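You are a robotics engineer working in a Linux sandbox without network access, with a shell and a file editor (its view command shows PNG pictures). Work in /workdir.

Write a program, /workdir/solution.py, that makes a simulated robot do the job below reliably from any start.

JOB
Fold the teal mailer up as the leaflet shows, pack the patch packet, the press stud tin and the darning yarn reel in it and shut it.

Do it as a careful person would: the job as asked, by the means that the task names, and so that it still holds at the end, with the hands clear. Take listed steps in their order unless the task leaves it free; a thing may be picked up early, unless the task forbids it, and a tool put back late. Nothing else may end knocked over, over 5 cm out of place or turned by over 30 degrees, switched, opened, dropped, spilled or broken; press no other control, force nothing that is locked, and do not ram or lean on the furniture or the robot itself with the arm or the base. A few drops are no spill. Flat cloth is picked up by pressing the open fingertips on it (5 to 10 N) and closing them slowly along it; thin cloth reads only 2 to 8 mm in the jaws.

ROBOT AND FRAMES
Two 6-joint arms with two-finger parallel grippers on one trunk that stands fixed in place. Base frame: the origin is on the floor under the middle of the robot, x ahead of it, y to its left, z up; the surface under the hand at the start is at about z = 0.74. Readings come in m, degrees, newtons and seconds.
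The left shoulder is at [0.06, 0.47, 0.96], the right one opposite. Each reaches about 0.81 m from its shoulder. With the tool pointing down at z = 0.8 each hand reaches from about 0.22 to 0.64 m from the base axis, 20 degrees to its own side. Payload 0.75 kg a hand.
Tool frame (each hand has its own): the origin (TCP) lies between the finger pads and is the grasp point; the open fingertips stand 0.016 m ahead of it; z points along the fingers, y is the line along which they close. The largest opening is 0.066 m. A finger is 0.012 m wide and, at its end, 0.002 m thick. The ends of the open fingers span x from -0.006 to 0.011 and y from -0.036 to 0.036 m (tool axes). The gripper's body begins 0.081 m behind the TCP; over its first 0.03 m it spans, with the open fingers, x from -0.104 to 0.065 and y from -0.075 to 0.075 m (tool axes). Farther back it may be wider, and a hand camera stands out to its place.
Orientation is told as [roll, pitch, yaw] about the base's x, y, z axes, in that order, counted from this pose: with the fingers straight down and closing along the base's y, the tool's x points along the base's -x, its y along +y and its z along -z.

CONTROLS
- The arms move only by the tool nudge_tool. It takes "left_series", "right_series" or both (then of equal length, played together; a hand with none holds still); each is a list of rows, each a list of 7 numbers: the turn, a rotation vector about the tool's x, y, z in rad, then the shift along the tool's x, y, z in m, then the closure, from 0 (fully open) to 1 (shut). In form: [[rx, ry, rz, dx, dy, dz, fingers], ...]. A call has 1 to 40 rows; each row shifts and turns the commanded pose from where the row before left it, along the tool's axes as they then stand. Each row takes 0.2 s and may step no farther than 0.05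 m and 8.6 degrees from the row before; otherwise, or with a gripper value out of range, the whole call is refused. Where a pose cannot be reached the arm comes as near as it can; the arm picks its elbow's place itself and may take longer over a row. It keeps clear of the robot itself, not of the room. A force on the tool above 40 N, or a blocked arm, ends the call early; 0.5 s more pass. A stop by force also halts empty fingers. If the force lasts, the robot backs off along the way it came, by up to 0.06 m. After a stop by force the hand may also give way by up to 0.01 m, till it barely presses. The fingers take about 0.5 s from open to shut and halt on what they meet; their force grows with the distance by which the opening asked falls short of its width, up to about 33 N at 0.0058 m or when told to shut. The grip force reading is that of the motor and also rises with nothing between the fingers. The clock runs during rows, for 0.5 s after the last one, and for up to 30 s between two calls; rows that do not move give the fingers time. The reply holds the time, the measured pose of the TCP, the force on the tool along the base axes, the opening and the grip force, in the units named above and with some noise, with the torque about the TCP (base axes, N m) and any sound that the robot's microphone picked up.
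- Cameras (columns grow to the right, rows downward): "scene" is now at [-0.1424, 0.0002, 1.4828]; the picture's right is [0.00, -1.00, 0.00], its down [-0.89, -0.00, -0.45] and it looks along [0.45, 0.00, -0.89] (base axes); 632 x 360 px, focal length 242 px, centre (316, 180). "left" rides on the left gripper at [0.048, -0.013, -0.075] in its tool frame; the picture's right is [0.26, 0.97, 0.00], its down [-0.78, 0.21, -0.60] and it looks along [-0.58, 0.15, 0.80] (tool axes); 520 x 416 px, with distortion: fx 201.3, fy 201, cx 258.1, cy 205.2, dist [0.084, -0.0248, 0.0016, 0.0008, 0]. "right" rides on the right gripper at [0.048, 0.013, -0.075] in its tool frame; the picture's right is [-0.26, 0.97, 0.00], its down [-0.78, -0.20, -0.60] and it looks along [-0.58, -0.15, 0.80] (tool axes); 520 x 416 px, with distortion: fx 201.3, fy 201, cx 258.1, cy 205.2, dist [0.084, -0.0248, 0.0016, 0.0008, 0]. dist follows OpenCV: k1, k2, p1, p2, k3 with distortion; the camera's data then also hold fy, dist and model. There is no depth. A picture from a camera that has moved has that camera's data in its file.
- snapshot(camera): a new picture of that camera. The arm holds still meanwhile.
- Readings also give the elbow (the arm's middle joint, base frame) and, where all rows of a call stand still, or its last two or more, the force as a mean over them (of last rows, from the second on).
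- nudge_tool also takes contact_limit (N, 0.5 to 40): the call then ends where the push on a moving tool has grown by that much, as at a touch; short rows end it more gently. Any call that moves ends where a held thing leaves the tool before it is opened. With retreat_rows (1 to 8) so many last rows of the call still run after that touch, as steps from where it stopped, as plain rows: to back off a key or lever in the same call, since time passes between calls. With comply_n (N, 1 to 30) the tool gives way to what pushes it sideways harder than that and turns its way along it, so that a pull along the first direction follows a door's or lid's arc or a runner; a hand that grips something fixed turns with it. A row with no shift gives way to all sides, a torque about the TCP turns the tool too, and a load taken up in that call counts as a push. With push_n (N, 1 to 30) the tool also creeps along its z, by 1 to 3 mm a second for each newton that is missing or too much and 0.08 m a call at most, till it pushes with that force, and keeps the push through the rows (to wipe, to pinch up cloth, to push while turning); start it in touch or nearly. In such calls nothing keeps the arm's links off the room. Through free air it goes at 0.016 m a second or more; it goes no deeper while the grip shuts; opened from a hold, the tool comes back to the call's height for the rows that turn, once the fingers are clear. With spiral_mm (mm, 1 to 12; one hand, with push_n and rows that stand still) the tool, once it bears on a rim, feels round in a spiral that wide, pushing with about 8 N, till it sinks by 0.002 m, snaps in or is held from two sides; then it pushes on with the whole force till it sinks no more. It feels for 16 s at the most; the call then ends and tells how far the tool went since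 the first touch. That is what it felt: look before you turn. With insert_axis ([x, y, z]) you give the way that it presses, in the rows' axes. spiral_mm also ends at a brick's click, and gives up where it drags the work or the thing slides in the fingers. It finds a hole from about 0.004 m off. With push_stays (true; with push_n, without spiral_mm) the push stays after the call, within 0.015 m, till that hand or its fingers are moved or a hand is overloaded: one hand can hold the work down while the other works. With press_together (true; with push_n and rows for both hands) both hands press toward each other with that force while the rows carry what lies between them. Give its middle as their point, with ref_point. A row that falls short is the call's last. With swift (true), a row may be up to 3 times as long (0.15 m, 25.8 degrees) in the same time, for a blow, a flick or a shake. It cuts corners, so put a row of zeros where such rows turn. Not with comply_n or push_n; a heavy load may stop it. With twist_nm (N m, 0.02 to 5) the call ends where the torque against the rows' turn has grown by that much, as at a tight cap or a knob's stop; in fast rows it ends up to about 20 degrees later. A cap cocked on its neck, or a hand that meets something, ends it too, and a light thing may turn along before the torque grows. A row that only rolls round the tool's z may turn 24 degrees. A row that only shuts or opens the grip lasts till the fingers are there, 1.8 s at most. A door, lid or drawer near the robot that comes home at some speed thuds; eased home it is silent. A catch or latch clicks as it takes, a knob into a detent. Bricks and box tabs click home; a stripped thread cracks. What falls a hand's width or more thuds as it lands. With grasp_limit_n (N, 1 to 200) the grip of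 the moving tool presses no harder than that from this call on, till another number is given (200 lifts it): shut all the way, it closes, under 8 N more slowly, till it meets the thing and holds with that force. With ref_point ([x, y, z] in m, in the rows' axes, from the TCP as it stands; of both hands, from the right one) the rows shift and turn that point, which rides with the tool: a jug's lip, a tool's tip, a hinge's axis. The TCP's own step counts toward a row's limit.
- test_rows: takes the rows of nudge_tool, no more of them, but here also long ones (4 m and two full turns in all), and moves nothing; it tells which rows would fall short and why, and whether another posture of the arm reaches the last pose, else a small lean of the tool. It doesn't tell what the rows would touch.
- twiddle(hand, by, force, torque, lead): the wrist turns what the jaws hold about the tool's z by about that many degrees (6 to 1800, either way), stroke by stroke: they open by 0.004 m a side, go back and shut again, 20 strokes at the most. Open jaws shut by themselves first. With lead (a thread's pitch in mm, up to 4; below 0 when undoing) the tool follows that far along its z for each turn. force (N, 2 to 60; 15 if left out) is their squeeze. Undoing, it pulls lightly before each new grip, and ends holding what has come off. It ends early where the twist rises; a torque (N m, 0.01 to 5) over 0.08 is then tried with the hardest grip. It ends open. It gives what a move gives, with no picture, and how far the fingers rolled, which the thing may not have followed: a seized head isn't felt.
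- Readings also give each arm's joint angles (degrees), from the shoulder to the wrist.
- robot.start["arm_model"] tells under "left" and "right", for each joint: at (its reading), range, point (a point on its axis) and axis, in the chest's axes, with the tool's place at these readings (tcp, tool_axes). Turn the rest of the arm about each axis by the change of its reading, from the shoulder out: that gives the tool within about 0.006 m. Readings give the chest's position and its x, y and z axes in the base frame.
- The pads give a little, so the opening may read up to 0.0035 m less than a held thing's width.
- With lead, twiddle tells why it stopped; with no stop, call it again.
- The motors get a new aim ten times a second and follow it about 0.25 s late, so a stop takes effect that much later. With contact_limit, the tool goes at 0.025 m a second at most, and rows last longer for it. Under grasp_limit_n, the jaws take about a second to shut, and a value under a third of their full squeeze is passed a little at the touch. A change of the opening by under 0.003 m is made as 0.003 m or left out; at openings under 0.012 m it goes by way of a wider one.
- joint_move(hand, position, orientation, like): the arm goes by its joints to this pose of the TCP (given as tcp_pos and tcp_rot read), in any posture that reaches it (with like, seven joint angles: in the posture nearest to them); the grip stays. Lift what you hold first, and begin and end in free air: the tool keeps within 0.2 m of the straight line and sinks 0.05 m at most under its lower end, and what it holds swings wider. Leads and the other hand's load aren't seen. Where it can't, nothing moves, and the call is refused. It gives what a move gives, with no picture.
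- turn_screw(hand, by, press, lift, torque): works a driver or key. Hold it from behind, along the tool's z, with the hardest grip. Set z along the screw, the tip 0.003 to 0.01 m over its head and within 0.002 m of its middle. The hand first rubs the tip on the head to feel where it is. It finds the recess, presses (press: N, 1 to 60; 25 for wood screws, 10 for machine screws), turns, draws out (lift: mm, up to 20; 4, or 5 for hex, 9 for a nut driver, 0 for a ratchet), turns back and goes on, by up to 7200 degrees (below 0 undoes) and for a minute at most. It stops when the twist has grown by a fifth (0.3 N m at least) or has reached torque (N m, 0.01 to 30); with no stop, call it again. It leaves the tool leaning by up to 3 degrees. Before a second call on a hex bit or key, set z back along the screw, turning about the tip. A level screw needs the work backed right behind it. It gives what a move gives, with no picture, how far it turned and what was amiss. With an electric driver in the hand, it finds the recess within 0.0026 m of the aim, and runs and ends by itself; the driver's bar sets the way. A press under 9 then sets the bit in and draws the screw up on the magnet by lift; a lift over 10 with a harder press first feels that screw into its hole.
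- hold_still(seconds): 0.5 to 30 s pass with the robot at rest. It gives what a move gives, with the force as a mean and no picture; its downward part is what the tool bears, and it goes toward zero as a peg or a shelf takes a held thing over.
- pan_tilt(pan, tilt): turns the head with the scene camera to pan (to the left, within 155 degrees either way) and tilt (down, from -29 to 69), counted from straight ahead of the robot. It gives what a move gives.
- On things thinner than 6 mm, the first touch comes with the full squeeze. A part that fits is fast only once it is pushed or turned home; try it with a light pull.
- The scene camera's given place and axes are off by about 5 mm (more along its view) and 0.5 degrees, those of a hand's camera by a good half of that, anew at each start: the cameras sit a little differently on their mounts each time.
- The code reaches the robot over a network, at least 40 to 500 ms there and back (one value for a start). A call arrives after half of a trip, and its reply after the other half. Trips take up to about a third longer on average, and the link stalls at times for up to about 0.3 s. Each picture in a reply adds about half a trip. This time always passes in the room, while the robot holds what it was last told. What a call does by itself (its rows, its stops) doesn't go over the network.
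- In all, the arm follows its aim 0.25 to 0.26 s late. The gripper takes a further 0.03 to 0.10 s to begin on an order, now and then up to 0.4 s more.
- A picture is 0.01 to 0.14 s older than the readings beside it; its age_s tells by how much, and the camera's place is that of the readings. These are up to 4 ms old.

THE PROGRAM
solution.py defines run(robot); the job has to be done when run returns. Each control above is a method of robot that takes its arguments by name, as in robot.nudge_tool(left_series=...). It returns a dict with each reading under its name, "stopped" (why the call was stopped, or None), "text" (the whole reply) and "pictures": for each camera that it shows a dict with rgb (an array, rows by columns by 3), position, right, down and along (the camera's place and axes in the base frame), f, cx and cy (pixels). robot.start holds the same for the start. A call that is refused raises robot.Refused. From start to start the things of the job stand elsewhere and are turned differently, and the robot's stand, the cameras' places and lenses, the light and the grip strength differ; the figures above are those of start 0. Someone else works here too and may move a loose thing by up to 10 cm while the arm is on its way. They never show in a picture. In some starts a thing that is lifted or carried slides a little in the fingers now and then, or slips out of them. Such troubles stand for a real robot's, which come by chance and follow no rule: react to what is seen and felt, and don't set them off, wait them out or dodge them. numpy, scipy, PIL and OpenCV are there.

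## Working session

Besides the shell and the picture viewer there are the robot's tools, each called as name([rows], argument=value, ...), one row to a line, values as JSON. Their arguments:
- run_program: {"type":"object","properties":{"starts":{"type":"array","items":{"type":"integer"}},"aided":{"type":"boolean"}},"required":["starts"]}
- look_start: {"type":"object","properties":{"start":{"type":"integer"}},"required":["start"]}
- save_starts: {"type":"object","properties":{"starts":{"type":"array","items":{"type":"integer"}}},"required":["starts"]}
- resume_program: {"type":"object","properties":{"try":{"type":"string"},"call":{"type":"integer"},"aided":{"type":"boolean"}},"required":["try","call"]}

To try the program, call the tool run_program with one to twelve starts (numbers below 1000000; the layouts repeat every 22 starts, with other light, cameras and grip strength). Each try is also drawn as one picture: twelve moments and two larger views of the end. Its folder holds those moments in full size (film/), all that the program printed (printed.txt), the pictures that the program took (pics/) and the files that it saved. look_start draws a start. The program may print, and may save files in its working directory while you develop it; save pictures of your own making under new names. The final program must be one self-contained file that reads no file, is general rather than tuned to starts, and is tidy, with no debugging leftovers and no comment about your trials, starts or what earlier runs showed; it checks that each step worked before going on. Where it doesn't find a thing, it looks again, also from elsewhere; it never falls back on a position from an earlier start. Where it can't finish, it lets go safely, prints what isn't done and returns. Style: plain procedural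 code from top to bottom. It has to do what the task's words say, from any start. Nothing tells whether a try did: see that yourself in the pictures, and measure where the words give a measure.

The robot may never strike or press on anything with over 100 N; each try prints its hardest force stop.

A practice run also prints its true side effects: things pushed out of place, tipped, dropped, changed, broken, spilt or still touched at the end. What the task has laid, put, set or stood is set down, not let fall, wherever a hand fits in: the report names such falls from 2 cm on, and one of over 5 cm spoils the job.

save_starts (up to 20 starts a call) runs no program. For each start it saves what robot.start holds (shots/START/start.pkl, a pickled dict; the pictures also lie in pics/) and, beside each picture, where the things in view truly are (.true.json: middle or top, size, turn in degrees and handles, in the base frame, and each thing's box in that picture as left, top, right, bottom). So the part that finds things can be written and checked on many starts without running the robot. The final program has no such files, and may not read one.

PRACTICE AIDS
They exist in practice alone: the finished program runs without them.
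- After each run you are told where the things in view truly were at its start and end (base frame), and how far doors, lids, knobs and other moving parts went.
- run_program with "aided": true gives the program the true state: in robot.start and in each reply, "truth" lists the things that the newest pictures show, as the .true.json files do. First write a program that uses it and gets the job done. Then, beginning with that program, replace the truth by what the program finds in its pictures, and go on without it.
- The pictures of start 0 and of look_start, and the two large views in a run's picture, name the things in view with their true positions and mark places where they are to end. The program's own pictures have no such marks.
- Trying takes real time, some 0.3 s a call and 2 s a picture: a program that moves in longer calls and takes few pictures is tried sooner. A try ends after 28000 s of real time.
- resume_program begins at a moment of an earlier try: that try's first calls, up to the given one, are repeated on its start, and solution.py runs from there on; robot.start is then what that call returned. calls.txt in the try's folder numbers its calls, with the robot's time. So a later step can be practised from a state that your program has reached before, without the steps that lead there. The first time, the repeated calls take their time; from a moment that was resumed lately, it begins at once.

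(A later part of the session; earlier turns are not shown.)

```bash
cd /workdir && cat d2/e_see.py d2/f_find.py
```

```text
# ---------------------------------------------------------------- seeing

def make_rim():
    """Points along the panels' outlines with their panel, outward direction and kind, and a map of the panels."""
    names = list(PANELS)
    labels = np.full((600, 600), -1, np.int32)
    points, outward, owner = [], [], []
    for k, name in enumerate(names):
        outline = np.array(PANELS[name][3], float)
        cv2.fillPoly(labels, [np.round(outline + 300).astype(np.int32)], k)
        for a, b in zip(outline, np.roll(outline, -1, 0)):
            length = np.linalg.norm(b - a)
            count = int(length / 5)
            for u in (np.arange(count) + 1) / (count + 1):
                points.append([*(a + (b - a) * u), MID])
                outward.append([(b - a)[1] / length, (a - b)[0] / length, 0])
                owner.append(k)
    points, outward = np.array(points), np.array(outward)
    beyond = np.round(points + 1.2 * outward + 300).astype(int)
    neighbour = labels[beyond[:, 1], beyond[:, 0]]
    joined = lambda a, b: b >= 0 and (PANELS[names[a]][0] == names[b] or PANELS[names[b]][0] == names[a])
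    return points, outward, np.array(owner), np.array([not joined(a, b) for a, b in zip(owner, neighbour)]), labels


def carried_by(name):
    return [name] + carried_by(PANELS[name][0]) if name != "base" else []


RIM, RIM_OUT, RIM_PANEL, RIM_CUT, PANEL_MAP = make_rim()
MOVED_BY = np.array([[crease in carried_by(name) for crease in CREASES] for name in PANELS])


def make_view(s, picture):
    """A picture with what is needed to place it; s is a hand or the scene camera."""
    rgb = cv2.GaussianBlur(picture["rgb"].astype(np.float32), (0, 0), 0.6)
    axes = Rotation.from_matrix(TO_TABLE @ np.column_stack([picture[k] for k in ("right", "down", "along")])).as_matrix()
    view = dict(s=s, rgb=rgb, bright=np.percentile(rgb.max(2), 90), place=to_table(picture["position"]), axes=axes,
                f=vec(picture["f"], picture.get("fy", picture["f"])), centre=vec(picture["cx"], picture["cy"]),
                dist=vec(*picture.get("dist", (0, 0, 0, 0, 0))))
    if s != SCENE:
        p, R = pose_read(s)
        view.update(q=motor_joints(s), place=R.T @ (view["place"] - p), axes=R.T @ axes)
    return placed(view)


def placed(view):
    """The view with the camera's true place c and axes R, by the calibration."""
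    s = view["s"]
    p, R = (view["place"], view["axes"]) if s == SCENE else true_pose(s, view["q"])
    c, axes = (p, R) if s == SCENE else (p + R @ view["place"], R @ view["axes"])
    return dict(view, pivot=p, c=c + axes @ S["mount"][s][:3], R=axes @ turn(S["mount"][s][3:]))


def project(view, points):
    local = (points - view["c"]) @ view["R"]
    x, y = (local[..., i] / np.maximum(local[..., 2], 1) for i in (0, 1))
    k1, k2, p1, p2, k3 = view["dist"]
    r = np.minimum(x * x + y * y, 3)
    gain = 1 + r * (k1 + r * (k2 + r * k3))
    return np.stack([x * gain + 2 * p1 * x * y + p2 * (r + 2 * x * x), y * gain + p1 * (r + 2 * y * y) + 2 * p2 * x * y], -1) * view["f"] + view["centre"]


def colours(view, pixels):
    """The colours at a two-dimensional array of places; black outside the picture."""
    return cv2.remap(view["rgb"], pixels.astype(np.float32), None, cv2.INTER_LINEAR)


def tealness(rgb):
    return (rgb[..., 1] - rgb[..., 0]) / (rgb[..., 1] + rgb[..., 0] + 30)


def background(view, rgb):
    """Where a colour is neither the mailer's face nor the dark robot."""
    level = rgb.max(-1) / view["bright"]
    return (tealness(rgb) < 0.1) & ((level > 0.7) | ((level > 0.35) & (rgb[..., 0] > 1.3 * rgb[..., 2])))


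def first_hit(c, points, placed_panels, skip):
    """How far beyond each point (below 0: before it) the ray from c first meets a panel other than its own."""
    nearest = np.full(len(points), np.inf)
    length = np.linalg.norm(points - c, axis=1)
    for k, (p0, R0) in enumerate(placed_panels):
        start, way = (c - p0) @ R0, (points - c) @ R0
        t = (MID - start[2]) / (way[:, 2] + 1e-9)
        x, y = np.clip(start[:2] + t[:, None] * way[:, :2] + 300.5, 0, 599).astype(int).T
        nearest = np.where((PANEL_MAP[y, x] == k) & (t > 0) & (skip != k), np.minimum(nearest, (t - 1) * length), nearest)
    return nearest


def outline_in(view, box):
    """The rim points where teal should end in a view: panel, place, pixel, normal and pixels per mm of motion."""
    panels = list(frames(box).values())
    p0, R0 = (np.array([panel[i] for panel in panels])[RIM_PANEL] for i in (0, 1))
    points, out = p0 + np.einsum("nij,nj->ni", R0, RIM), np.einsum("nij,nj->ni", R0, RIM_OUT)
    ray = points - view["c"]
    distance = np.linalg.norm(ray, axis=1)
    ray /= distance[:, None]
    facing = -(ray * R0[:, :, 2]).sum(1)
    across = np.cross(np.cross(R0[:, :, 2], out), ray) * -np.sign(facing)[:, None]
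    slant = np.linalg.norm(across, axis=1)
    across /= slant[:, None] + 1e-9
    points = points + MID * np.where(RIM_CUT[:, None], R0[:, :, 2] * np.sign(facing)[:, None], across)
    pixels = project(view, points)
    scale = view["f"][0] / distance
    keep = ((ray @ view["R"][:, 2] > 0.5) & (slant > 0.3) & (abs(facing) * scale > 0.06)
            & ((pixels > 4) & (pixels < vec(*view["rgb"].shape[1::-1]) - 5)).all(1))
    points, pixels, across, panel, scale = points[keep], pixels[keep], across[keep], RIM_PANEL[keep], scale[keep]
    cut_face = (RIM_CUT * -CARD * (ray * out).sum(1))[keep] * scale
    free = np.isinf(first_hit(view["c"], points + across * (1 + 2 / scale)[:, None], panels, panel))
    keep = (first_hit(view["c"], points, panels, panel) > -4) & (free | (cut_face > 1.5))
    points, pixels, across = points[keep], pixels[keep], across[keep]
    slopes = np.stack([project(view, points + 0.1 * axis) - pixels for axis in EYE], -1) / 0.1
    along = np.einsum("nij,nj->ni", slopes, np.cross(across, points - view["c"]))
    normal = along[:, ::-1] * (-1, 1) / np.linalg.norm(along, axis=1)[:, None]
    gain = np.einsum("ni,nij->nj", normal, slopes)
    sign = np.sign((gain * across).sum(1))[:, None]
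    return panel[keep], points, pixels, normal * sign, gain * sign


def teal_ends(view, pixels, normals, reach):
    """How many pixels along its normal from each pixel the nearest end of the teal is; nan where there is none."""
    if not len(pixels):
        return np.zeros(0)
    count = int(2 * reach.max()) + 5
    steps = np.arange(-count, count + 1) / 2
    rgb = colours(view, pixels[:, None] + normals[:, None] * steps[:, None])
    green = rgb[..., 1] - rgb[..., 0]
    fall = green[:, :-2] - green[:, 2:]
    before, peak, after = fall[:, 2:-4], fall[:, 3:-3], fall[:, 4:-2]
    found = (peak > 4) & (peak >= before) & (peak > after) & (tealness(rgb[:, :-8]) > 0.14) & background(view, rgb[:, 8:])
    offsets = steps[4:-4] + 0.25 * (after - before) / np.maximum(2 * peak - before - after, 1e-3)
    offsets = np.where(found & (abs(offsets) < reach[:, None]), offsets, np.inf)
    best = offsets[np.arange(len(pixels)), abs(offsets).argmin(1)]
    return np.where(np.isinf(best), np.nan, best)


def twists(points, axes):
    """The motions, as columns of turn and shift, that one degree about each axis makes."""
    return np.radians(np.hstack([axes, np.cross(points, axes)])).T


def free_motions(point, axes=EYE):
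    return np.hstack([np.vstack([0 * EYE, axes]), twists(point, axes.T)])


def box_motions(box):
    """The motions of each panel for a change of the box's place, turn and creases."""
    panels = frames(box)
    hinges = [(panels[name][0] + panels[name][1] @ vec(*PANELS[name][1], MID), panels[name][1] @ vec(*PANELS[name][2], 0)) for name in CREASES]
    motions = np.hstack([free_motions(box["p"]), twists(*map(np.array, zip(*hinges)))])
    return motions * np.hstack([np.ones((len(PANELS), 6)), MOVED_BY])[:, None]


def changed(box, x):
    return dict({name: box[name] + a for name, a in zip(CREASES, x[6:])}, p=box["p"] + x[:3], R=turn(x[3:6]) @ box["R"])


def shifted(view, x):
    """The view with its camera moved, and turned about the fingertips or the head."""
    return dict(view, c=view["pivot"] + turn(x[3:]) @ (view["c"] - view["pivot"]) + x[:3], R=turn(x[3:]) @ view["R"])


def edge_rows(view, box, motions, cov):
    """Finds the outline in a view. motions tells how each unknown moves each panel against the camera."""
    panel, points, pixels, normals, gain = outline_in(view, box)
    J = np.einsum("ni,nik->nk", np.hstack([np.cross(points, gain), gain]), motions[panel])
    noise = np.hypot(0.25, 0.4 * np.linalg.norm(gain, axis=1))
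    spread = np.sqrt(((J @ cov) * J).sum(1) + noise ** 2)
    offsets = teal_ends(view, pixels, normals, np.clip(2.5 * spread, 2, 50))
    seen = np.isfinite(offsets)
    return J[seen] / noise[seen, None], offsets[seen] / noise[seen], (spread / noise)[seen]


def robust_step(rows, J0, r0):
    """The change that fits the edge rows best, given the plain rows J0 x = r0, and its covariance."""
    J, r, spread = (np.concatenate(part) for part in zip(*rows))
    x = np.zeros(J.shape[1])
    for narrow in (1, 0.8, 0.6, 0.5):
        weight = 0.15 / (1 + ((r - J @ x) / np.maximum(narrow * spread, 1.5)) ** 2) ** 2
        cov = np.linalg.inv((J.T * weight) @ J + J0.T @ J0)
        x = cov @ ((J.T * weight) @ r + J0.T @ r0)
    return x, cov, (abs(r - J @ x) < 2).sum()


def fit_box(views, guess, doubt, slack, holds):
    """Fits the mailer's place and creases to views. doubt: how far each may be from the guess; slack: each camera."""
    count = len(doubt)
    sigma = np.concatenate([doubt, *slack])
    x, cov = np.zeros(len(sigma)), np.diag(sigma ** 2)
    for _ in range(12):
        box = changed(guess, x[:count])
        motions = np.pad(box_motions(box), ((0, 0), (0, 0), (0, len(x) - count)))
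        J0, r0, rows = [np.diag(1 / sigma)], [-x / sigma], []
        for i, view in enumerate(views):
            own, relative = slice(count + 6 * i, count + 6 * i + 6), motions.copy()
            relative[:, :, own] = -free_motions(view["pivot"])
            rows.append(edge_rows(shifted(view, x[own]), box, relative, cov))
        for (panel, point, axes), (p, R), play_in_grip in holds:
            held = on(panel, point, axes, box=box)
            motion, local = motions[list(PANELS).index(panel)], frames(box)[panel][1].T
            J0.append(np.vstack([local @ (motion[3:] + np.cross(motion[:3].T, held["p"]).T), local @ np.degrees(motion[:3])]) / play_in_grip[:, None])
            r0.append(np.concatenate([local @ (p - held["p"]), local @ turn_of(R @ held["R"].T)]) / play_in_grip)
        step, sure, support = robust_step(rows, np.vstack(J0), np.concatenate(r0))
        x, cov = x + step, 0.5 * cov + 0.5 * sure
    return changed(guess, x[:count]), np.sqrt(np.diag(sure))[:count], support


def fit_cameras(views, guess):
    """Fits the errors of both arms and of the cameras' mounts, and the flat blank's place, to views of that blank."""
    sigma = np.concatenate([(6, 6, 0.2, 0.03, 0.03, 2), (3, 3, 4.5, 0.3, 0.3, 0.3)]
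                           + [(1.7, 1.7, 3, 0.2, 0.2, 0.2, 1.2, 0.6, 0.6, 3, 1.5, 2, 3, 3, 1.2, 0.2, 0.2, 0.01)] * 2)
    first = {SCENE: 6, LEFT: 12, RIGHT: 30}
    x, cov = np.zeros(len(sigma)), np.diag(sigma ** 2)
    for _ in range(18):
        for s, i in first.items():
            S["mount"][s] = x[i:i + 6]
            if s != SCENE:
                S["arm"][s] = x[i + 6:i + 18]
        box, rows = dict(guess, p=guess["p"] + x[:3], R=turn(x[3:6]) @ guess["R"]), []
        for view in map(placed, views):
            s, motions = view["s"], np.zeros((6, len(x)))
            own = [free_motions(view["c"], view["R"])]
            if s != SCENE:
                own += [twists(*chain(s, view["q"] + S["arm"][s][:6])[2:]), free_motions(shoulder(s))]
            motions[:, :6] = free_motions(box["p"])
            motions[:, first[s]:first[s] + 6 * len(own)] = -np.hstack(own)
            rows.append(edge_rows(view, box, np.broadcast_to(motions, (len(PANELS), 6, len(x))), cov))
        step, sure, support = robust_step(rows, np.diag(1 / sigma), -x / sigma)
        x, cov = x + step, 0.55 * cov + 0.45 * sure
    return box, [(abs(r) < 2).mean() if len(r) > 20 else 0 for _, r, _ in rows]


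def evidence(view):
    """For each pixel: 1 on teal, -1 where there is surely no mailer, 0 on the dark robot."""
    return ((tealness(view["rgb"]) > 0.14) * 1.0 - background(view, view["rgb"])).astype(np.float32)


def silhouette(view, box):
    mask = np.zeros(view["rgb"].shape[:2], np.float32)
    for k, (p0, R0) in enumerate(frames(box).values()):
        pixels = project(view, p0 + RIM[RIM_PANEL == k] @ R0.T)
        cv2.fillPoly(mask, [np.clip(8 * pixels, -2e4, 2e4).astype(np.int32)], 1, shift=3)
    return mask


def cover(view, box):
    """The share of teal in what shows of the place where the box is thought to be."""
    seen = silhouette(view, box) * evidence(view)
    return (seen > 0).sum() / (abs(seen).sum() + 30)


def on_level(view, pixel, z):
    """The point at height z that a pixel of the scene camera shows."""
    ray = view["R"] @ vec(*(pixel - view["centre"]) / view["f"], 1)
    return view["c"] + ray * (z - view["c"][2]) / ray[2]


def locate(view, box):
    """Seeks the mailer, in its present shape, all over the near part of the table in a scene view."""
    middle = box["p"] + vec(0, 0, 0.4 * max(p[2] + R[2] @ vec(*np.mean(PANELS[name][3], 0), 0) for name, (p, R) in frames(box).items()))
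    teal = np.pad(evidence(view), 50)
    for turns in (np.arange(-60, 61, 6), np.arange(-9, 10, 1.5)):
        tries = []
        for yaw in turns:
            turned = dict(box, R=rz(yaw) @ box["R"])
            _, score, _, at = cv2.minMaxLoc(cv2.matchTemplate(teal, silhouette(view, turned), cv2.TM_CCORR))
            tries.append((score, on_level(view, project(view, middle) + at - 50, middle[2]) - middle, turned))
        _, shift, box = max(tries, key=lambda t: t[0])
        box, middle = dict(box, p=box["p"] + shift), middle + shift
    return box


def scan(views, box, name, swing):
    """The box with one crease at the angle, within a swing of the present one, that suits the views best."""
    maps = [evidence(view) * (np.linalg.norm(box["p"] - view["c"]) / view["f"][0]) ** 2 for view in views]
    tries = [dict(box, **{name: box[name] + a}) for a in np.arange(-swing, swing + 1, 4) if -25 < box[name] + a < 175]
    return max(tries, key=lambda b: sum((silhouette(view, b) * m).sum() for view, m in zip(views, maps)) - 3 * abs(b[name] - box[name]))


# The things to pack: half length, half width and height. Their colours are told against the wood's.
PACKET, TIN, REEL = "patch packet", "press stud tin", "darning yarn reel"
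SIZE = {PACKET: (35, 22, 18), TIN: (24, 24, 20), REEL: (17, 17, 30)}
TINT = {name: vec(*t) for name, t in dict(paper=(0, -0.2, -0.3), blue=(-0.3, -0.55, -0.7), grey=(-0.3, -0.12, -0.18), cream=(0.15, -0.1, -0.17),
                                          red=(-0.6, 0.6, -0.08), flange=(0, 0.04, -0.06), hole=(-1, 0.05, 0), yarn=(-0.7, 0.1, 0.65)).items()}
TINT_WEIGHT = vec(0.3, 1.5, 1)


def tints(view):
    """Brightness, redness and yellowness of each pixel against the wood's; zero on the robot and the mailer."""
    def tint(rgb):
        logs = np.log(rgb + 12)
        return np.stack([logs.mean(-1), logs[..., 0] - logs[..., 1], logs[..., 1] - logs[..., 2]], -1)
    rgb = view["rgb"]
    X, Y = np.meshgrid(np.arange(-500, 501, 10.0), np.arange(240, 660, 10.0))
    table = colours(view, project(view, np.stack([X, Y, 0 * X], -1)))
    wood = tint(table[background(view, table)])
    teal = cv2.dilate(((tealness(rgb) > 0.05) & (rgb[..., 2] < 1.12 * rgb[..., 1])).astype(np.uint8), np.ones((3, 3)))
    shown = np.clip((rgb.max(2) / view["bright"] - 0.3) / 0.15, 0, 1) * (1 - teal)
    return ((tint(rgb) - (np.median(wood, 0) if len(wood) else 0)) * TINT_WEIGHT * shown[..., None]).astype(np.float32)


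def portrait(name, yaw, lean, step):
    """How a thing looks when a picture is laid on the level of its top; lean is the shift for each mm of depth."""
    length, width, height = SIZE[name]
    grid = np.stack(np.meshgrid(*[np.arange(-56, 57, step)] * 2), -1)
    picture = np.zeros((*grid.shape[:2], 3), np.float32)
    for depth in np.linspace(height, 0, 11):
        x, y = np.moveaxis((grid - lean * depth) @ rz(yaw)[:2, :2], -1, 0)
        r = np.hypot(x, y)
        if name == PACKET:
            inside = (abs(x) < length) & (abs(y) < width)
            parts = [(inside, "grey")] if depth else [(inside, "paper"), (inside & (y < -9.3), "blue")]
        elif name == TIN:
            parts = [(r < width, "red" if depth < 9 else "grey"), (r < (0 if depth else 21.3), "cream")]
        else:
            parts = [(r < 15.5, "yarn")] if 3 <= depth < 28 else [(r < width, "flange"), (r < 2.6, "hole")]
        for where, colour in parts:
            picture[where] = TINT[colour] * TINT_WEIGHT
    return picture


def match(view, tint, name, centre, reach, step, yaws):
    """The score, place and turn of the best likeness to a thing within reach of a centre."""
    top = vec(*centre[:2], centre[2] + SIZE[name][2])
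    X, Y = np.meshgrid(*(np.arange(-r - 56, r + 57, step) for r in reach))
    points = top + np.stack([X, Y, 0 * X], -1)
    patch = cv2.remap(tint, project(view, points).astype(np.float32), None, cv2.INTER_LINEAR)
    below = view["c"][1] + (points[..., 1] - view["c"][1]) * view["c"][2] / max(view["c"][2] - top[2], 30)
    patch[(below < TABLE_EDGE + 8) | (below > 690)] = 0
    ray = view["c"] - top
    tries = []
    for yaw in yaws if name == PACKET else [0]:
        picture = portrait(name, yaw, ray[:2] / max(ray[2], 30), step)
        window = cv2.dilate(picture.any(2).astype(np.float32), np.ones((2 * int(6 / step) + 1,) * 2))
        picture = cv2.GaussianBlur(picture, (0, 0), 0.9 * np.linalg.norm(ray) / view["f"][0] / step)
        energy = (picture ** 2).sum()
        there = np.maximum(cv2.matchTemplate((patch ** 2).sum(2), window, cv2.TM_CCORR), 0)
        _, score, _, at = cv2.minMaxLoc(cv2.matchTemplate(patch, picture, cv2.TM_CCORR) / np.sqrt(energy * (there + 0.1 * energy)))
        tries.append((score, centre + vec(*(step * vec(*at) - reach), 0), yaw))
    return max(tries, key=lambda t: t[0])


def find_in(view, name, centre, reach):
    """A thing's place and turn in a view, or None."""
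    tint = tints(view)
    _, p, yaw = match(view, tint, name, centre, reach, 2, np.arange(0, 360, 15))
    score, p, yaw = match(view, tint, name, p, (10, 10), 1, yaw + np.arange(-12, 13, 2))
    S["score"] = score
    return dict(p=p, yaw=wrap(yaw, 180)) if score > 0.6 else None
```

```bash
cd /workdir && cat d2/dry.py d2/vt.py mk.sh call.sh oo.sh o.sh lv.py; for f in r6 r7 r8 r9 r10 r11; do echo "## $f"; cat d2/$f.py; done
```

```text
# dry run: python3 d2/dry.py  (runs solution.py on a perfect fake robot, prints clearances per move)
import sys, functools, pickle
from scipy.spatial import ConvexHull
dry = True
exec(open(sys.argv[1] if len(sys.argv) > 1 else '/workdir/solution.py').read())
def boxpts(x, y, z): return [(a, b, c) for a in x for b in y for c in z]
def hulls(s, gap):
    g = gap / 2; H = {}
    for t, k in ((1, "f+"), (-1, "f-")):
        H[k] = boxpts((-6, 6), (t * g, t * (g + 2)), (16,)) + boxpts((-22, 24), (t * g, t * (g + 19)), (-47,)) + boxpts((-22, 28), (t * g, t * (g + 23)), (-58,)) + boxpts((-22, 20), (t * g, t * (g + 23)), (-81,))
    H["rail"] = boxpts((-24, 20), (-75, 75), (-81, -111)); H["motor"] = boxpts((-28, 28), (-32, 32), (-111, -222)); y = 15 * s
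    H["cam"] = boxpts((42, 65), (y - 12, y + 12), (-73, -97)) + boxpts((20,), (y - 5, y + 5), (-90, -98))
    H["bump"] = [(x, y, z) for y in (-21, 21) for x, z in ((-63, -114), (-102, -96), (-111, -117), (-73, -140), (-30, -114), (-30, -135))]
    return {k: np.array(v, float) - [0, 0, 16] for k, v in H.items()}
def _samp(P, d=7):
    P = np.array(P, float); out = []
    for a, b in zip(P, np.roll(P, -1, 0)):
        k = max(1, int(np.linalg.norm(b - a) / 4)); out += [a + (b - a) * i / k for i in range(k)]
    out += [(x, y) for x in np.arange(P[:, 0].min() + 2, P[:, 0].max(), d) for y in np.arange(P[:, 1].min() + 2, P[:, 1].max(), d) if cv2.pointPolygonTest(P.astype(np.float32), (x, y), False) > 0]
    return np.c_[np.array(out), np.full(len(out), 1.4)]
SAMP = {k: _samp(v[3]) for k, v in PANELS.items()}
@functools.lru_cache(None)
def planes(s, gap): return {k: np.unique(ConvexHull(v).equations.round(4), axis=0) for k, v in hulls(s, gap).items()}
@functools.lru_cache(None)
def hpts(s, gap):
    o = []
    for v in hulls(s, gap).values():
        for t in ConvexHull(v).simplices:
            a, b, c = v[t]; o += [a, b, c] + [x * u + y * (1 - u) for u in (.25, .5, .75) for x, y in ((a, b), (b, c), (a, c))]
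    return np.unique(np.array(o).round(1), axis=0)
def dist(s, aim, P, parts):
    Q = (P - aim["p"]) @ aim["R"]; best = (999, "", 0)
    for k, E in planes(s, max(3, round(aim["gap"]))).items():
        if k[0] not in parts: continue
        d = (Q @ E[:, :3].T + E[:, 3]).max(1); i = d.argmin()
        if d[i] < best[0]: best = (d[i], k, i)
    return best
FRAMES = []
def dev_check(tracks, shapes):
    n = max(len(t) for t in tracks.values()); W = {}; qs = dict(S["joints"])
    def note(k, v, what=""):
        if k not in W or v < W[k][0]: W[k] = (v, what)
    for i in range(n):
        box = shapes[i] if shapes else S.get("box") or flat_box(0, 350); F = frames(box)
        C = np.vstack([SAMP[k] @ F[k][1].T + F[k][0] for k in PANELS]); N = np.concatenate([[k] * len(SAMP[k]) for k in PANELS])
        aims = {s: tracks[s][min(i, len(tracks[s]) - 1)] if s in tracks else S["aim"][s] for s in HAND}
        pts = {s: hpts(s, max(3, round(a["gap"]))) @ a["R"].T + a["p"] for s, a in aims.items()}
        FRAMES.append((box, aims))
        if shapes: note("boxz", C[:, 2].min() - 1.4, short(N[C[:, 2].argmin()]))
        note("hands", min(dist(LEFT, aims[LEFT], pts[RIGHT], "frmcb")[0], dist(RIGHT, aims[RIGHT], pts[LEFT], "frmcb")[0]), "@%d" % i)
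        for s in tracks:
            h = HAND[s][0].upper(); a = aims[s]; P = pts[s]; body = hpts(s, max(3, round(a["gap"])))[:, 2] < -45
            d, k, j = dist(s, a, C, "rmcb"); note(h + "body", d - 1.4, "%s/%s@%d" % (k, short(N[j]), i))
            m = N != (S["hold"][s][0] if s in S["hold"] else "")
            d, k, j = dist(s, a, C[m], "f"); note(h + "fing", d - 1.4, "%s@%d" % (short(N[m][j]), i))
            note(h + "table", P[body, 2].min()); note(h + "plat", np.maximum(P[:, 1] - 179, P[:, 2] - 95).min())
            q = ik(s, a["p"], a["R"], qs[s]); note(h + "jump", 25 - abs(q - qs[s]).max(), "@%d" % i); qs[s] = q
            mg = np.minimum(JOINT_HIGH - q, q - JOINT_LOW); note(h + "joint", mg.min(), "q%d=%d@%d" % (mg.argmin(), q[mg.argmin()], i)); note(h + "q4", abs(q[4]))
            note(h + "reach", 605 - np.linalg.norm(a["p"] - WRIST * a["R"][:, 2] - shoulder(s)))
    lim = dict(boxz=-1, hands=25, body=18, fing=4, table=25, plat=20, jump=3, joint=8, q4=12, reach=25)
    import inspect; fr = [f for f in inspect.stack() if f.function not in ("dev_check", "move", "follow", "<module>")][0]
    bad = " ".join("%s=%.0f%s" % (k, v, "(" + w + ")" if w else "") for k, (v, w) in W.items() if v < lim[k if k in lim else k[1:]])
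    if bad: print("  f%d-%d %s:%d" % (len(FRAMES) - n, len(FRAMES) - 1, fr.function, fr.lineno), bad)
class Fake:
    class Refused(Exception): pass
    def __init__(self):
        self.start = pickle.load(open('/workdir/shots/6/start.pkl', 'rb')); self.r = dict(self.start)
    def nudge_tool(self, left_series=None, right_series=None, **kw):
        self.r = dict(self.r, t=self.r["t"] + 0.2 * len(left_series or right_series) + 0.8, stopped=None, text="")
        for s in HAND:
            q = S["joints"][s] - joint_error(s, S["joints"][s]); p, R = fk(s, q); h = HAND[s]
            self.r[h + "_tcp_pos"] = TO_TABLE.T @ (p - TIP * R[:, 2] + TABLE_Z * UP) / 1000
            self.r[h + "_tcp_rot"] = Rotation.from_matrix(TO_TABLE.T @ R @ np.diag([-1., 1, -1])).as_euler("xyz", degrees=True)
            self.r[h + "_joint angles"] = np.insert(q, 2, 0); self.r[h + "_finger_gap"] = max(S["aim"][s]["gap"], 2.2) / 1000
        return self.r
    def pan_tilt(self, **kw): return self.r
    def hold_still(self, seconds): return self.r
def draw(idx, name='/workdir/v/a.png'):
    rows = []
    for i in idx:
        box, aims = FRAMES[i]; F = frames(box); row = []
        for V in (np.array([[1, 0, 0], [0, -1, 0]]), np.array([[1, 0, 0], [0, 0, -1]]), np.array([[0, 1, 0], [0, 0, -1]])):
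            im = np.full((300, 480, 3), 255, np.uint8); f = lambda P: (((P - [0, 375, 0]) @ V.T) * 0.8 + [240, 170 if V[1, 1] else 290]).astype(np.int32)
            for k, v in PANELS.items(): cv2.polylines(im, [f(np.c_[v[3], np.full(len(v[3]), 1.4)] @ F[k][1].T + F[k][0])], True, (120, 120, 0))
            for s, a in aims.items():
                for P in hulls(s, a["gap"]).values(): cv2.polylines(im, [cv2.convexHull(f(P @ a["R"].T + a["p"]))], True, (0, 0, 200) if s > 0 else (200, 0, 0))
            cv2.putText(im, str(i), (3, 15), 0, 0.5, (0, 0, 0)); row.append(im)
        rows.append(np.hstack(row))
    cv2.imwrite(name, np.vstack(rows))
run(Fake())
if len(sys.argv) > 2: draw([int(a) for a in sys.argv[2:]])
import pickle,glob,sys,time
dry=True
for f in ('a_base','b_move','c_dev','e_see','f_find'): exec(open('/workdir/d2/%s.py'%f).read())
S["arm"]={s:np.zeros(12) for s in HAND}
S["mount"]={s:np.zeros(6) for s in (-1,0,1)}
CAM={'scene':0,'left':-1,'right':1}
def load(run): return pickle.load(open(sorted(glob.glob('/workdir/runs/'+run+'*'))[-1]+'/log.pkl','rb'))
def view_of(e):
    S["reply"]=e.get('reply',e); return make_view(CAM[e['cam']],e['pic'])
def overlay(view,box,reach=6,label='',k=None):
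    im=np.ascontiguousarray(view['rgb'][:,:,::-1]); im=(255*(im/255.)**0.8).astype(np.uint8); k=k or (4 if view['s']==0 else 1)
    im=cv2.resize(im,None,fx=k,fy=k,interpolation=cv2.INTER_CUBIC)
    panel,points,pixels,normals,gain=outline_in(view,box); off=teal_ends(view,pixels,normals,np.clip(reach*np.linalg.norm(gain,axis=1),2,50))
    f=lambda p:tuple(int(round(a*16)) for a in (p+0.5)*k-0.5)
    for p,n,o in zip(pixels,normals,off):
        cv2.circle(im,f(p),20,(0,0,255) if np.isfinite(o) else (255,0,255),-1,shift=4)
        if np.isfinite(o): cv2.line(im,f(p),f(p+n*o),(0,255,255),1,shift=4)
    if view['s']==0:
        c=(project(view,box['p']+[0,40,30])*k).astype(int); im=cv2.getRectSubPix(im,(650,520),(float(c[0]),float(c[1])))
    else: im=im[::-1,::-1]
    im=cv2.resize(np.ascontiguousarray(im),(520,416),interpolation=cv2.INTER_AREA); cv2.putText(im,label,(4,16),0,0.5,(0,255,255),1); return im
def sheet(ims,cols=3,sc=1):
    cols=min(cols,len(ims)); ims=list(ims)
    while len(ims)%cols: ims.append(ims[0]*0)
    im=np.vstack([np.hstack(ims[i:i+cols]) for i in range(0,len(ims),cols)]); cv2.imwrite('/workdir/v/a.png',cv2.resize(im,None,fx=sc,fy=sc,interpolation=cv2.INTER_AREA))
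cat d2/a_base.py d2/b_move.py d2/c_dev.py d2/d_steps.py d2/$1.py > solution.py
# usage: sh call.sh RUN mark -> call number
d=$(ls -d runs/$1* | tail -1); t=$(grep "MARK $2 " $d/out.txt | tail -1 | awk '{print $5}'); awk -v t=$t '$2<=t+0.05 && $4!="snapshot"{n=$1} END{print n}' $d/calls.txt
sh o.sh 200 $1 | sed 's/Lfe=\(89\|90\).\? //; s/Rfe=\(89\|90\).\? //; s/Lbe=\(89\|90\).\? //; s/Rbe=\(89\|90\).\? //; s/Louter=\(89\|90\).\? Router=\(89\|90\).\? Ltop=8. Rtop=8.*//'
cat $(ls -d runs/${2:-*}* | tail -1)/out.txt | tail -n ${1:-100} | cut -c1-230
# python3 lv.py RUN idx... [c=cols] [s=scale] [o] (overlay true model) -> v/a.png
import sys,glob,pickle
exec(open('/workdir/d2/a_base.py').read())
a=sys.argv[1:]; run=sorted(glob.glob('/workdir/runs/'+a[0]+'*'))[-1]; L=pickle.load(open(run+'/log.pkl','rb')); cols=3; sc=1.0; idx=[]; ov=False
for x in a[1:]:
    if x.startswith('c='): cols=int(x[2:])
    elif x.startswith('s='): sc=float(x[2:])
    elif x=='o': ov=True
    else: idx.append(int(x))
ims=[]
for i in idx:
    e=L[i]; P=e['pic']; im=np.ascontiguousarray(P['rgb'][:,:,::-1]); im=(255*(im/255.)**0.8).astype(np.uint8); k=3 if e['cam']=='scene' else 2
    im=cv2.resize(im,None,fx=k,fy=k,interpolation=cv2.INTER_CUBIC)
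    if ov:
        F=frames(e['true']); Rc=np.array([P['right'],P['down'],P['along']])@TO_TABLE.T; c=to_table(P['position'])
        for n,v in PANELS.items():
            Q=(np.c_[v[3],np.full(len(v[3]),1.4)]@F[n][1].T+F[n][0]-c)@Rc.T
            if (Q[:,2]>5).all(): cv2.polylines(im,[(((Q[:,:2]/Q[:,2:])*P['f']+[P['cx'],P['cy']])*k).astype(np.int32)],True,(0,0,255))
    if e['cam']=='scene':
        h,w=im.shape[:2]; hw=int(w*0.17); hh=int(hw*0.8); cy=int(h*0.47); im=im[cy-hh:cy+hh,w//2-hw:w//2+hw]
    else: im=im[::-1,::-1]
    im=cv2.resize(im,(int(520*sc),int(416*sc)),interpolation=cv2.INTER_AREA)
    cv2.putText(im,"%d %s %s"%(i,e['cam'],e['tag']),(4,16),0,0.5,(0,255,255),1); ims.append(im)
cols=min(cols,len(ims))
while len(ims)%cols: ims.append(ims[0]*0)
cv2.imwrite('/workdir/v/a.png',np.vstack([np.hstack(ims[i:i+cols]) for i in range(0,len(ims),cols)]))
## r6
def run(robot):
    start_from(robot, "020", "both")
    home = flat_box(0, 378)
    pitched = lambda y, z, a, x=0, **k: dict(home, p=vec(x, y, z), R=rx(-a), **k)
    follow(pitched(360, 160, 32, -20, front=6, back=50), pitched(378, 110, 46, front=10, back=120), pitched(378, 110, 46, front=10, back=154, lid=-8))
    peek("154")
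    for b in (164, 174, 182):
        follow(pitched(378, 110, 46, front=14, back=b, lid=150 - b))
        S["reply"] = robot.hold_still(seconds=2)
        peek(str(b), ("scene", "right"))
        mark("b%d" % b)
    S["reply"] = robot.hold_still(seconds=3)
    peek(str(b), ("scene", "left"))
    follow(pitched(378, 80, 25, front=40, back=95), pitched(378, 25, 5, front=80, back=90), dict(home, p=vec(0, 378, 5), front=89, back=90))
    peek("89", adopt=True)
    for s in HAND:
        note_hold(s)
    follow(dict(home, front=92, back=90))
    peek("down")
    let_go(LEFT, 80, opening=60)
    peek("free", ("scene", "left"), adopt=True)
    mark("walls")
## r7
def run(robot):
    start_from(robot, "023", "walls")
    square_up()
    ear(LEFT, "back")
    ear(LEFT, "front")
    mark("lears")
    swap(LEFT)
    mark("swap")
    ear(RIGHT, "back")
    ear(RIGHT, "front")
    square_up()
    mark("ears")
    side_wall(RIGHT)
    mark("right")
## r8
def run(robot):
    start_from(robot, "024", "ears")
    S["box"]["p"][2] -= 1
    side_wall(RIGHT)
    mark("right")
## r9
def run(robot):
    start_from(robot, "028", "tray")
    peek("start", adopt=True)
    for name in ITEMS:
        pack(name)
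    mark("packed")
    pinch(RIGHT, lid_grip(RIGHT), via=[backed(on(*lid_grip(RIGHT)), 90, gap=50, wrist=1)], opening=50)
    tuck()
    mark("tuck")
    if DRY: S["box"]["tuck"] = 105
    move({LEFT: [on("base", (-150, 30, 230)), on("base", (-200, 60, 160), wrist=1)]})
    out_left = wing(LEFT)
    let_go(RIGHT, 80, opening=30)
    out_right = wing(RIGHT)
    S["reply"] = robot.hold_still(seconds=3.5)
    S["hold"].clear()
    move({LEFT: out_left, RIGHT: out_right})
    peek("wings", ("scene", "left", "right"), adopt=True)
    mark("wings")
## r10
def run(robot):
    start_from(robot, "033", "straddle")
    if DRY: S["box"].update({"left wing": 92, "right wing": 92, "lid": 90, "tuck":90})
    shut_lid()
## r11
VIEWS = [((130, 370, 150), (0.15, 0, 1), (0.6, -0.8, 0)),
         ((70, 300, 80), (0.3, -0.05, 1), (0.6, -0.8, 0)),
         ((60, 290, 190), (0.35, -0.7, 0.6), (1, 0, 0)),
         ((40, 320, 70), (0.6, 0, 0.8), (1, 0, 0)),
         ((150, 340, 70), (0.87, 0.06, 0.48), (0, 0, -1)),
         ((140, 450, 70), (0.87, -0.06, 0.48), (0, 0, -1)),
         ((150, 450, 130), (0.95, 0.1, 0.25), (0, 0, -1)),
         ((110, 450, 130), (0.42, 0, 0.9), (1, 0, 0)),
         ((40, 430, 190), (0.37, 0, 0.93), (1, 0, 0)),
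         ((50, 440, 70), (0.72, 0.45, 0.53), (0.2, -0.3, -1)),
         ((180, 380, 70), (0.82, 0, 0.57), (0, -1, 0)),
         ((80, 370, 80), (0, -0.47, 0.88), (0, -1, 0)),
         ((130, 370, 80), (0.5, 0, 0.87), (0, -1, 0)),
         ((200, 330, 120), (0.1, -0.2, 1), (1, 0, 0)),
         ((230, 470, 110), (0, -0.33, 0.95), (0.8, 0.6, 0)),
         ((200, 400, 130), (0, -0.33, 0.95), (0, 1, 0)),
         ((40, 380, 70), (0, -0.33, 0.95), (0, 1, 0)),
         ((40, 270, 70), (0.3, 0.42, 1), (0, 1, 0)),
         ((120, 420, 230), (0.7, 0.2, 0.7), (0, 0, -1)),
         ((130, 370, 150), (0.15, 0, 1), (0.6, -0.8, 0))]
def run(robot):
    begin_dev(robot); S["cal"] = {s: np.zeros(6) for s in HAND}
    S["box"] = flat_box(22, 371, -2)
    move({s: [dict(parked(s), gap=66)] for s in HAND})
    S["reply"] = robot.pan_tilt(pan=0, tilt=52)
    peek("start")
    for s in HAND:
        m = vec(s, 1, 1)
        for p, w, c in VIEWS:
            ok = move({s: [dict(p=m * p, R=tool(m * w, m * c), wrist=1), {}]})
            if DRY and s > 0: print(S["joints"][s])
            peek("cal", (HAND[s],))
        move({s: [parked(s)]})
    peek("end")
    mark("end")
```

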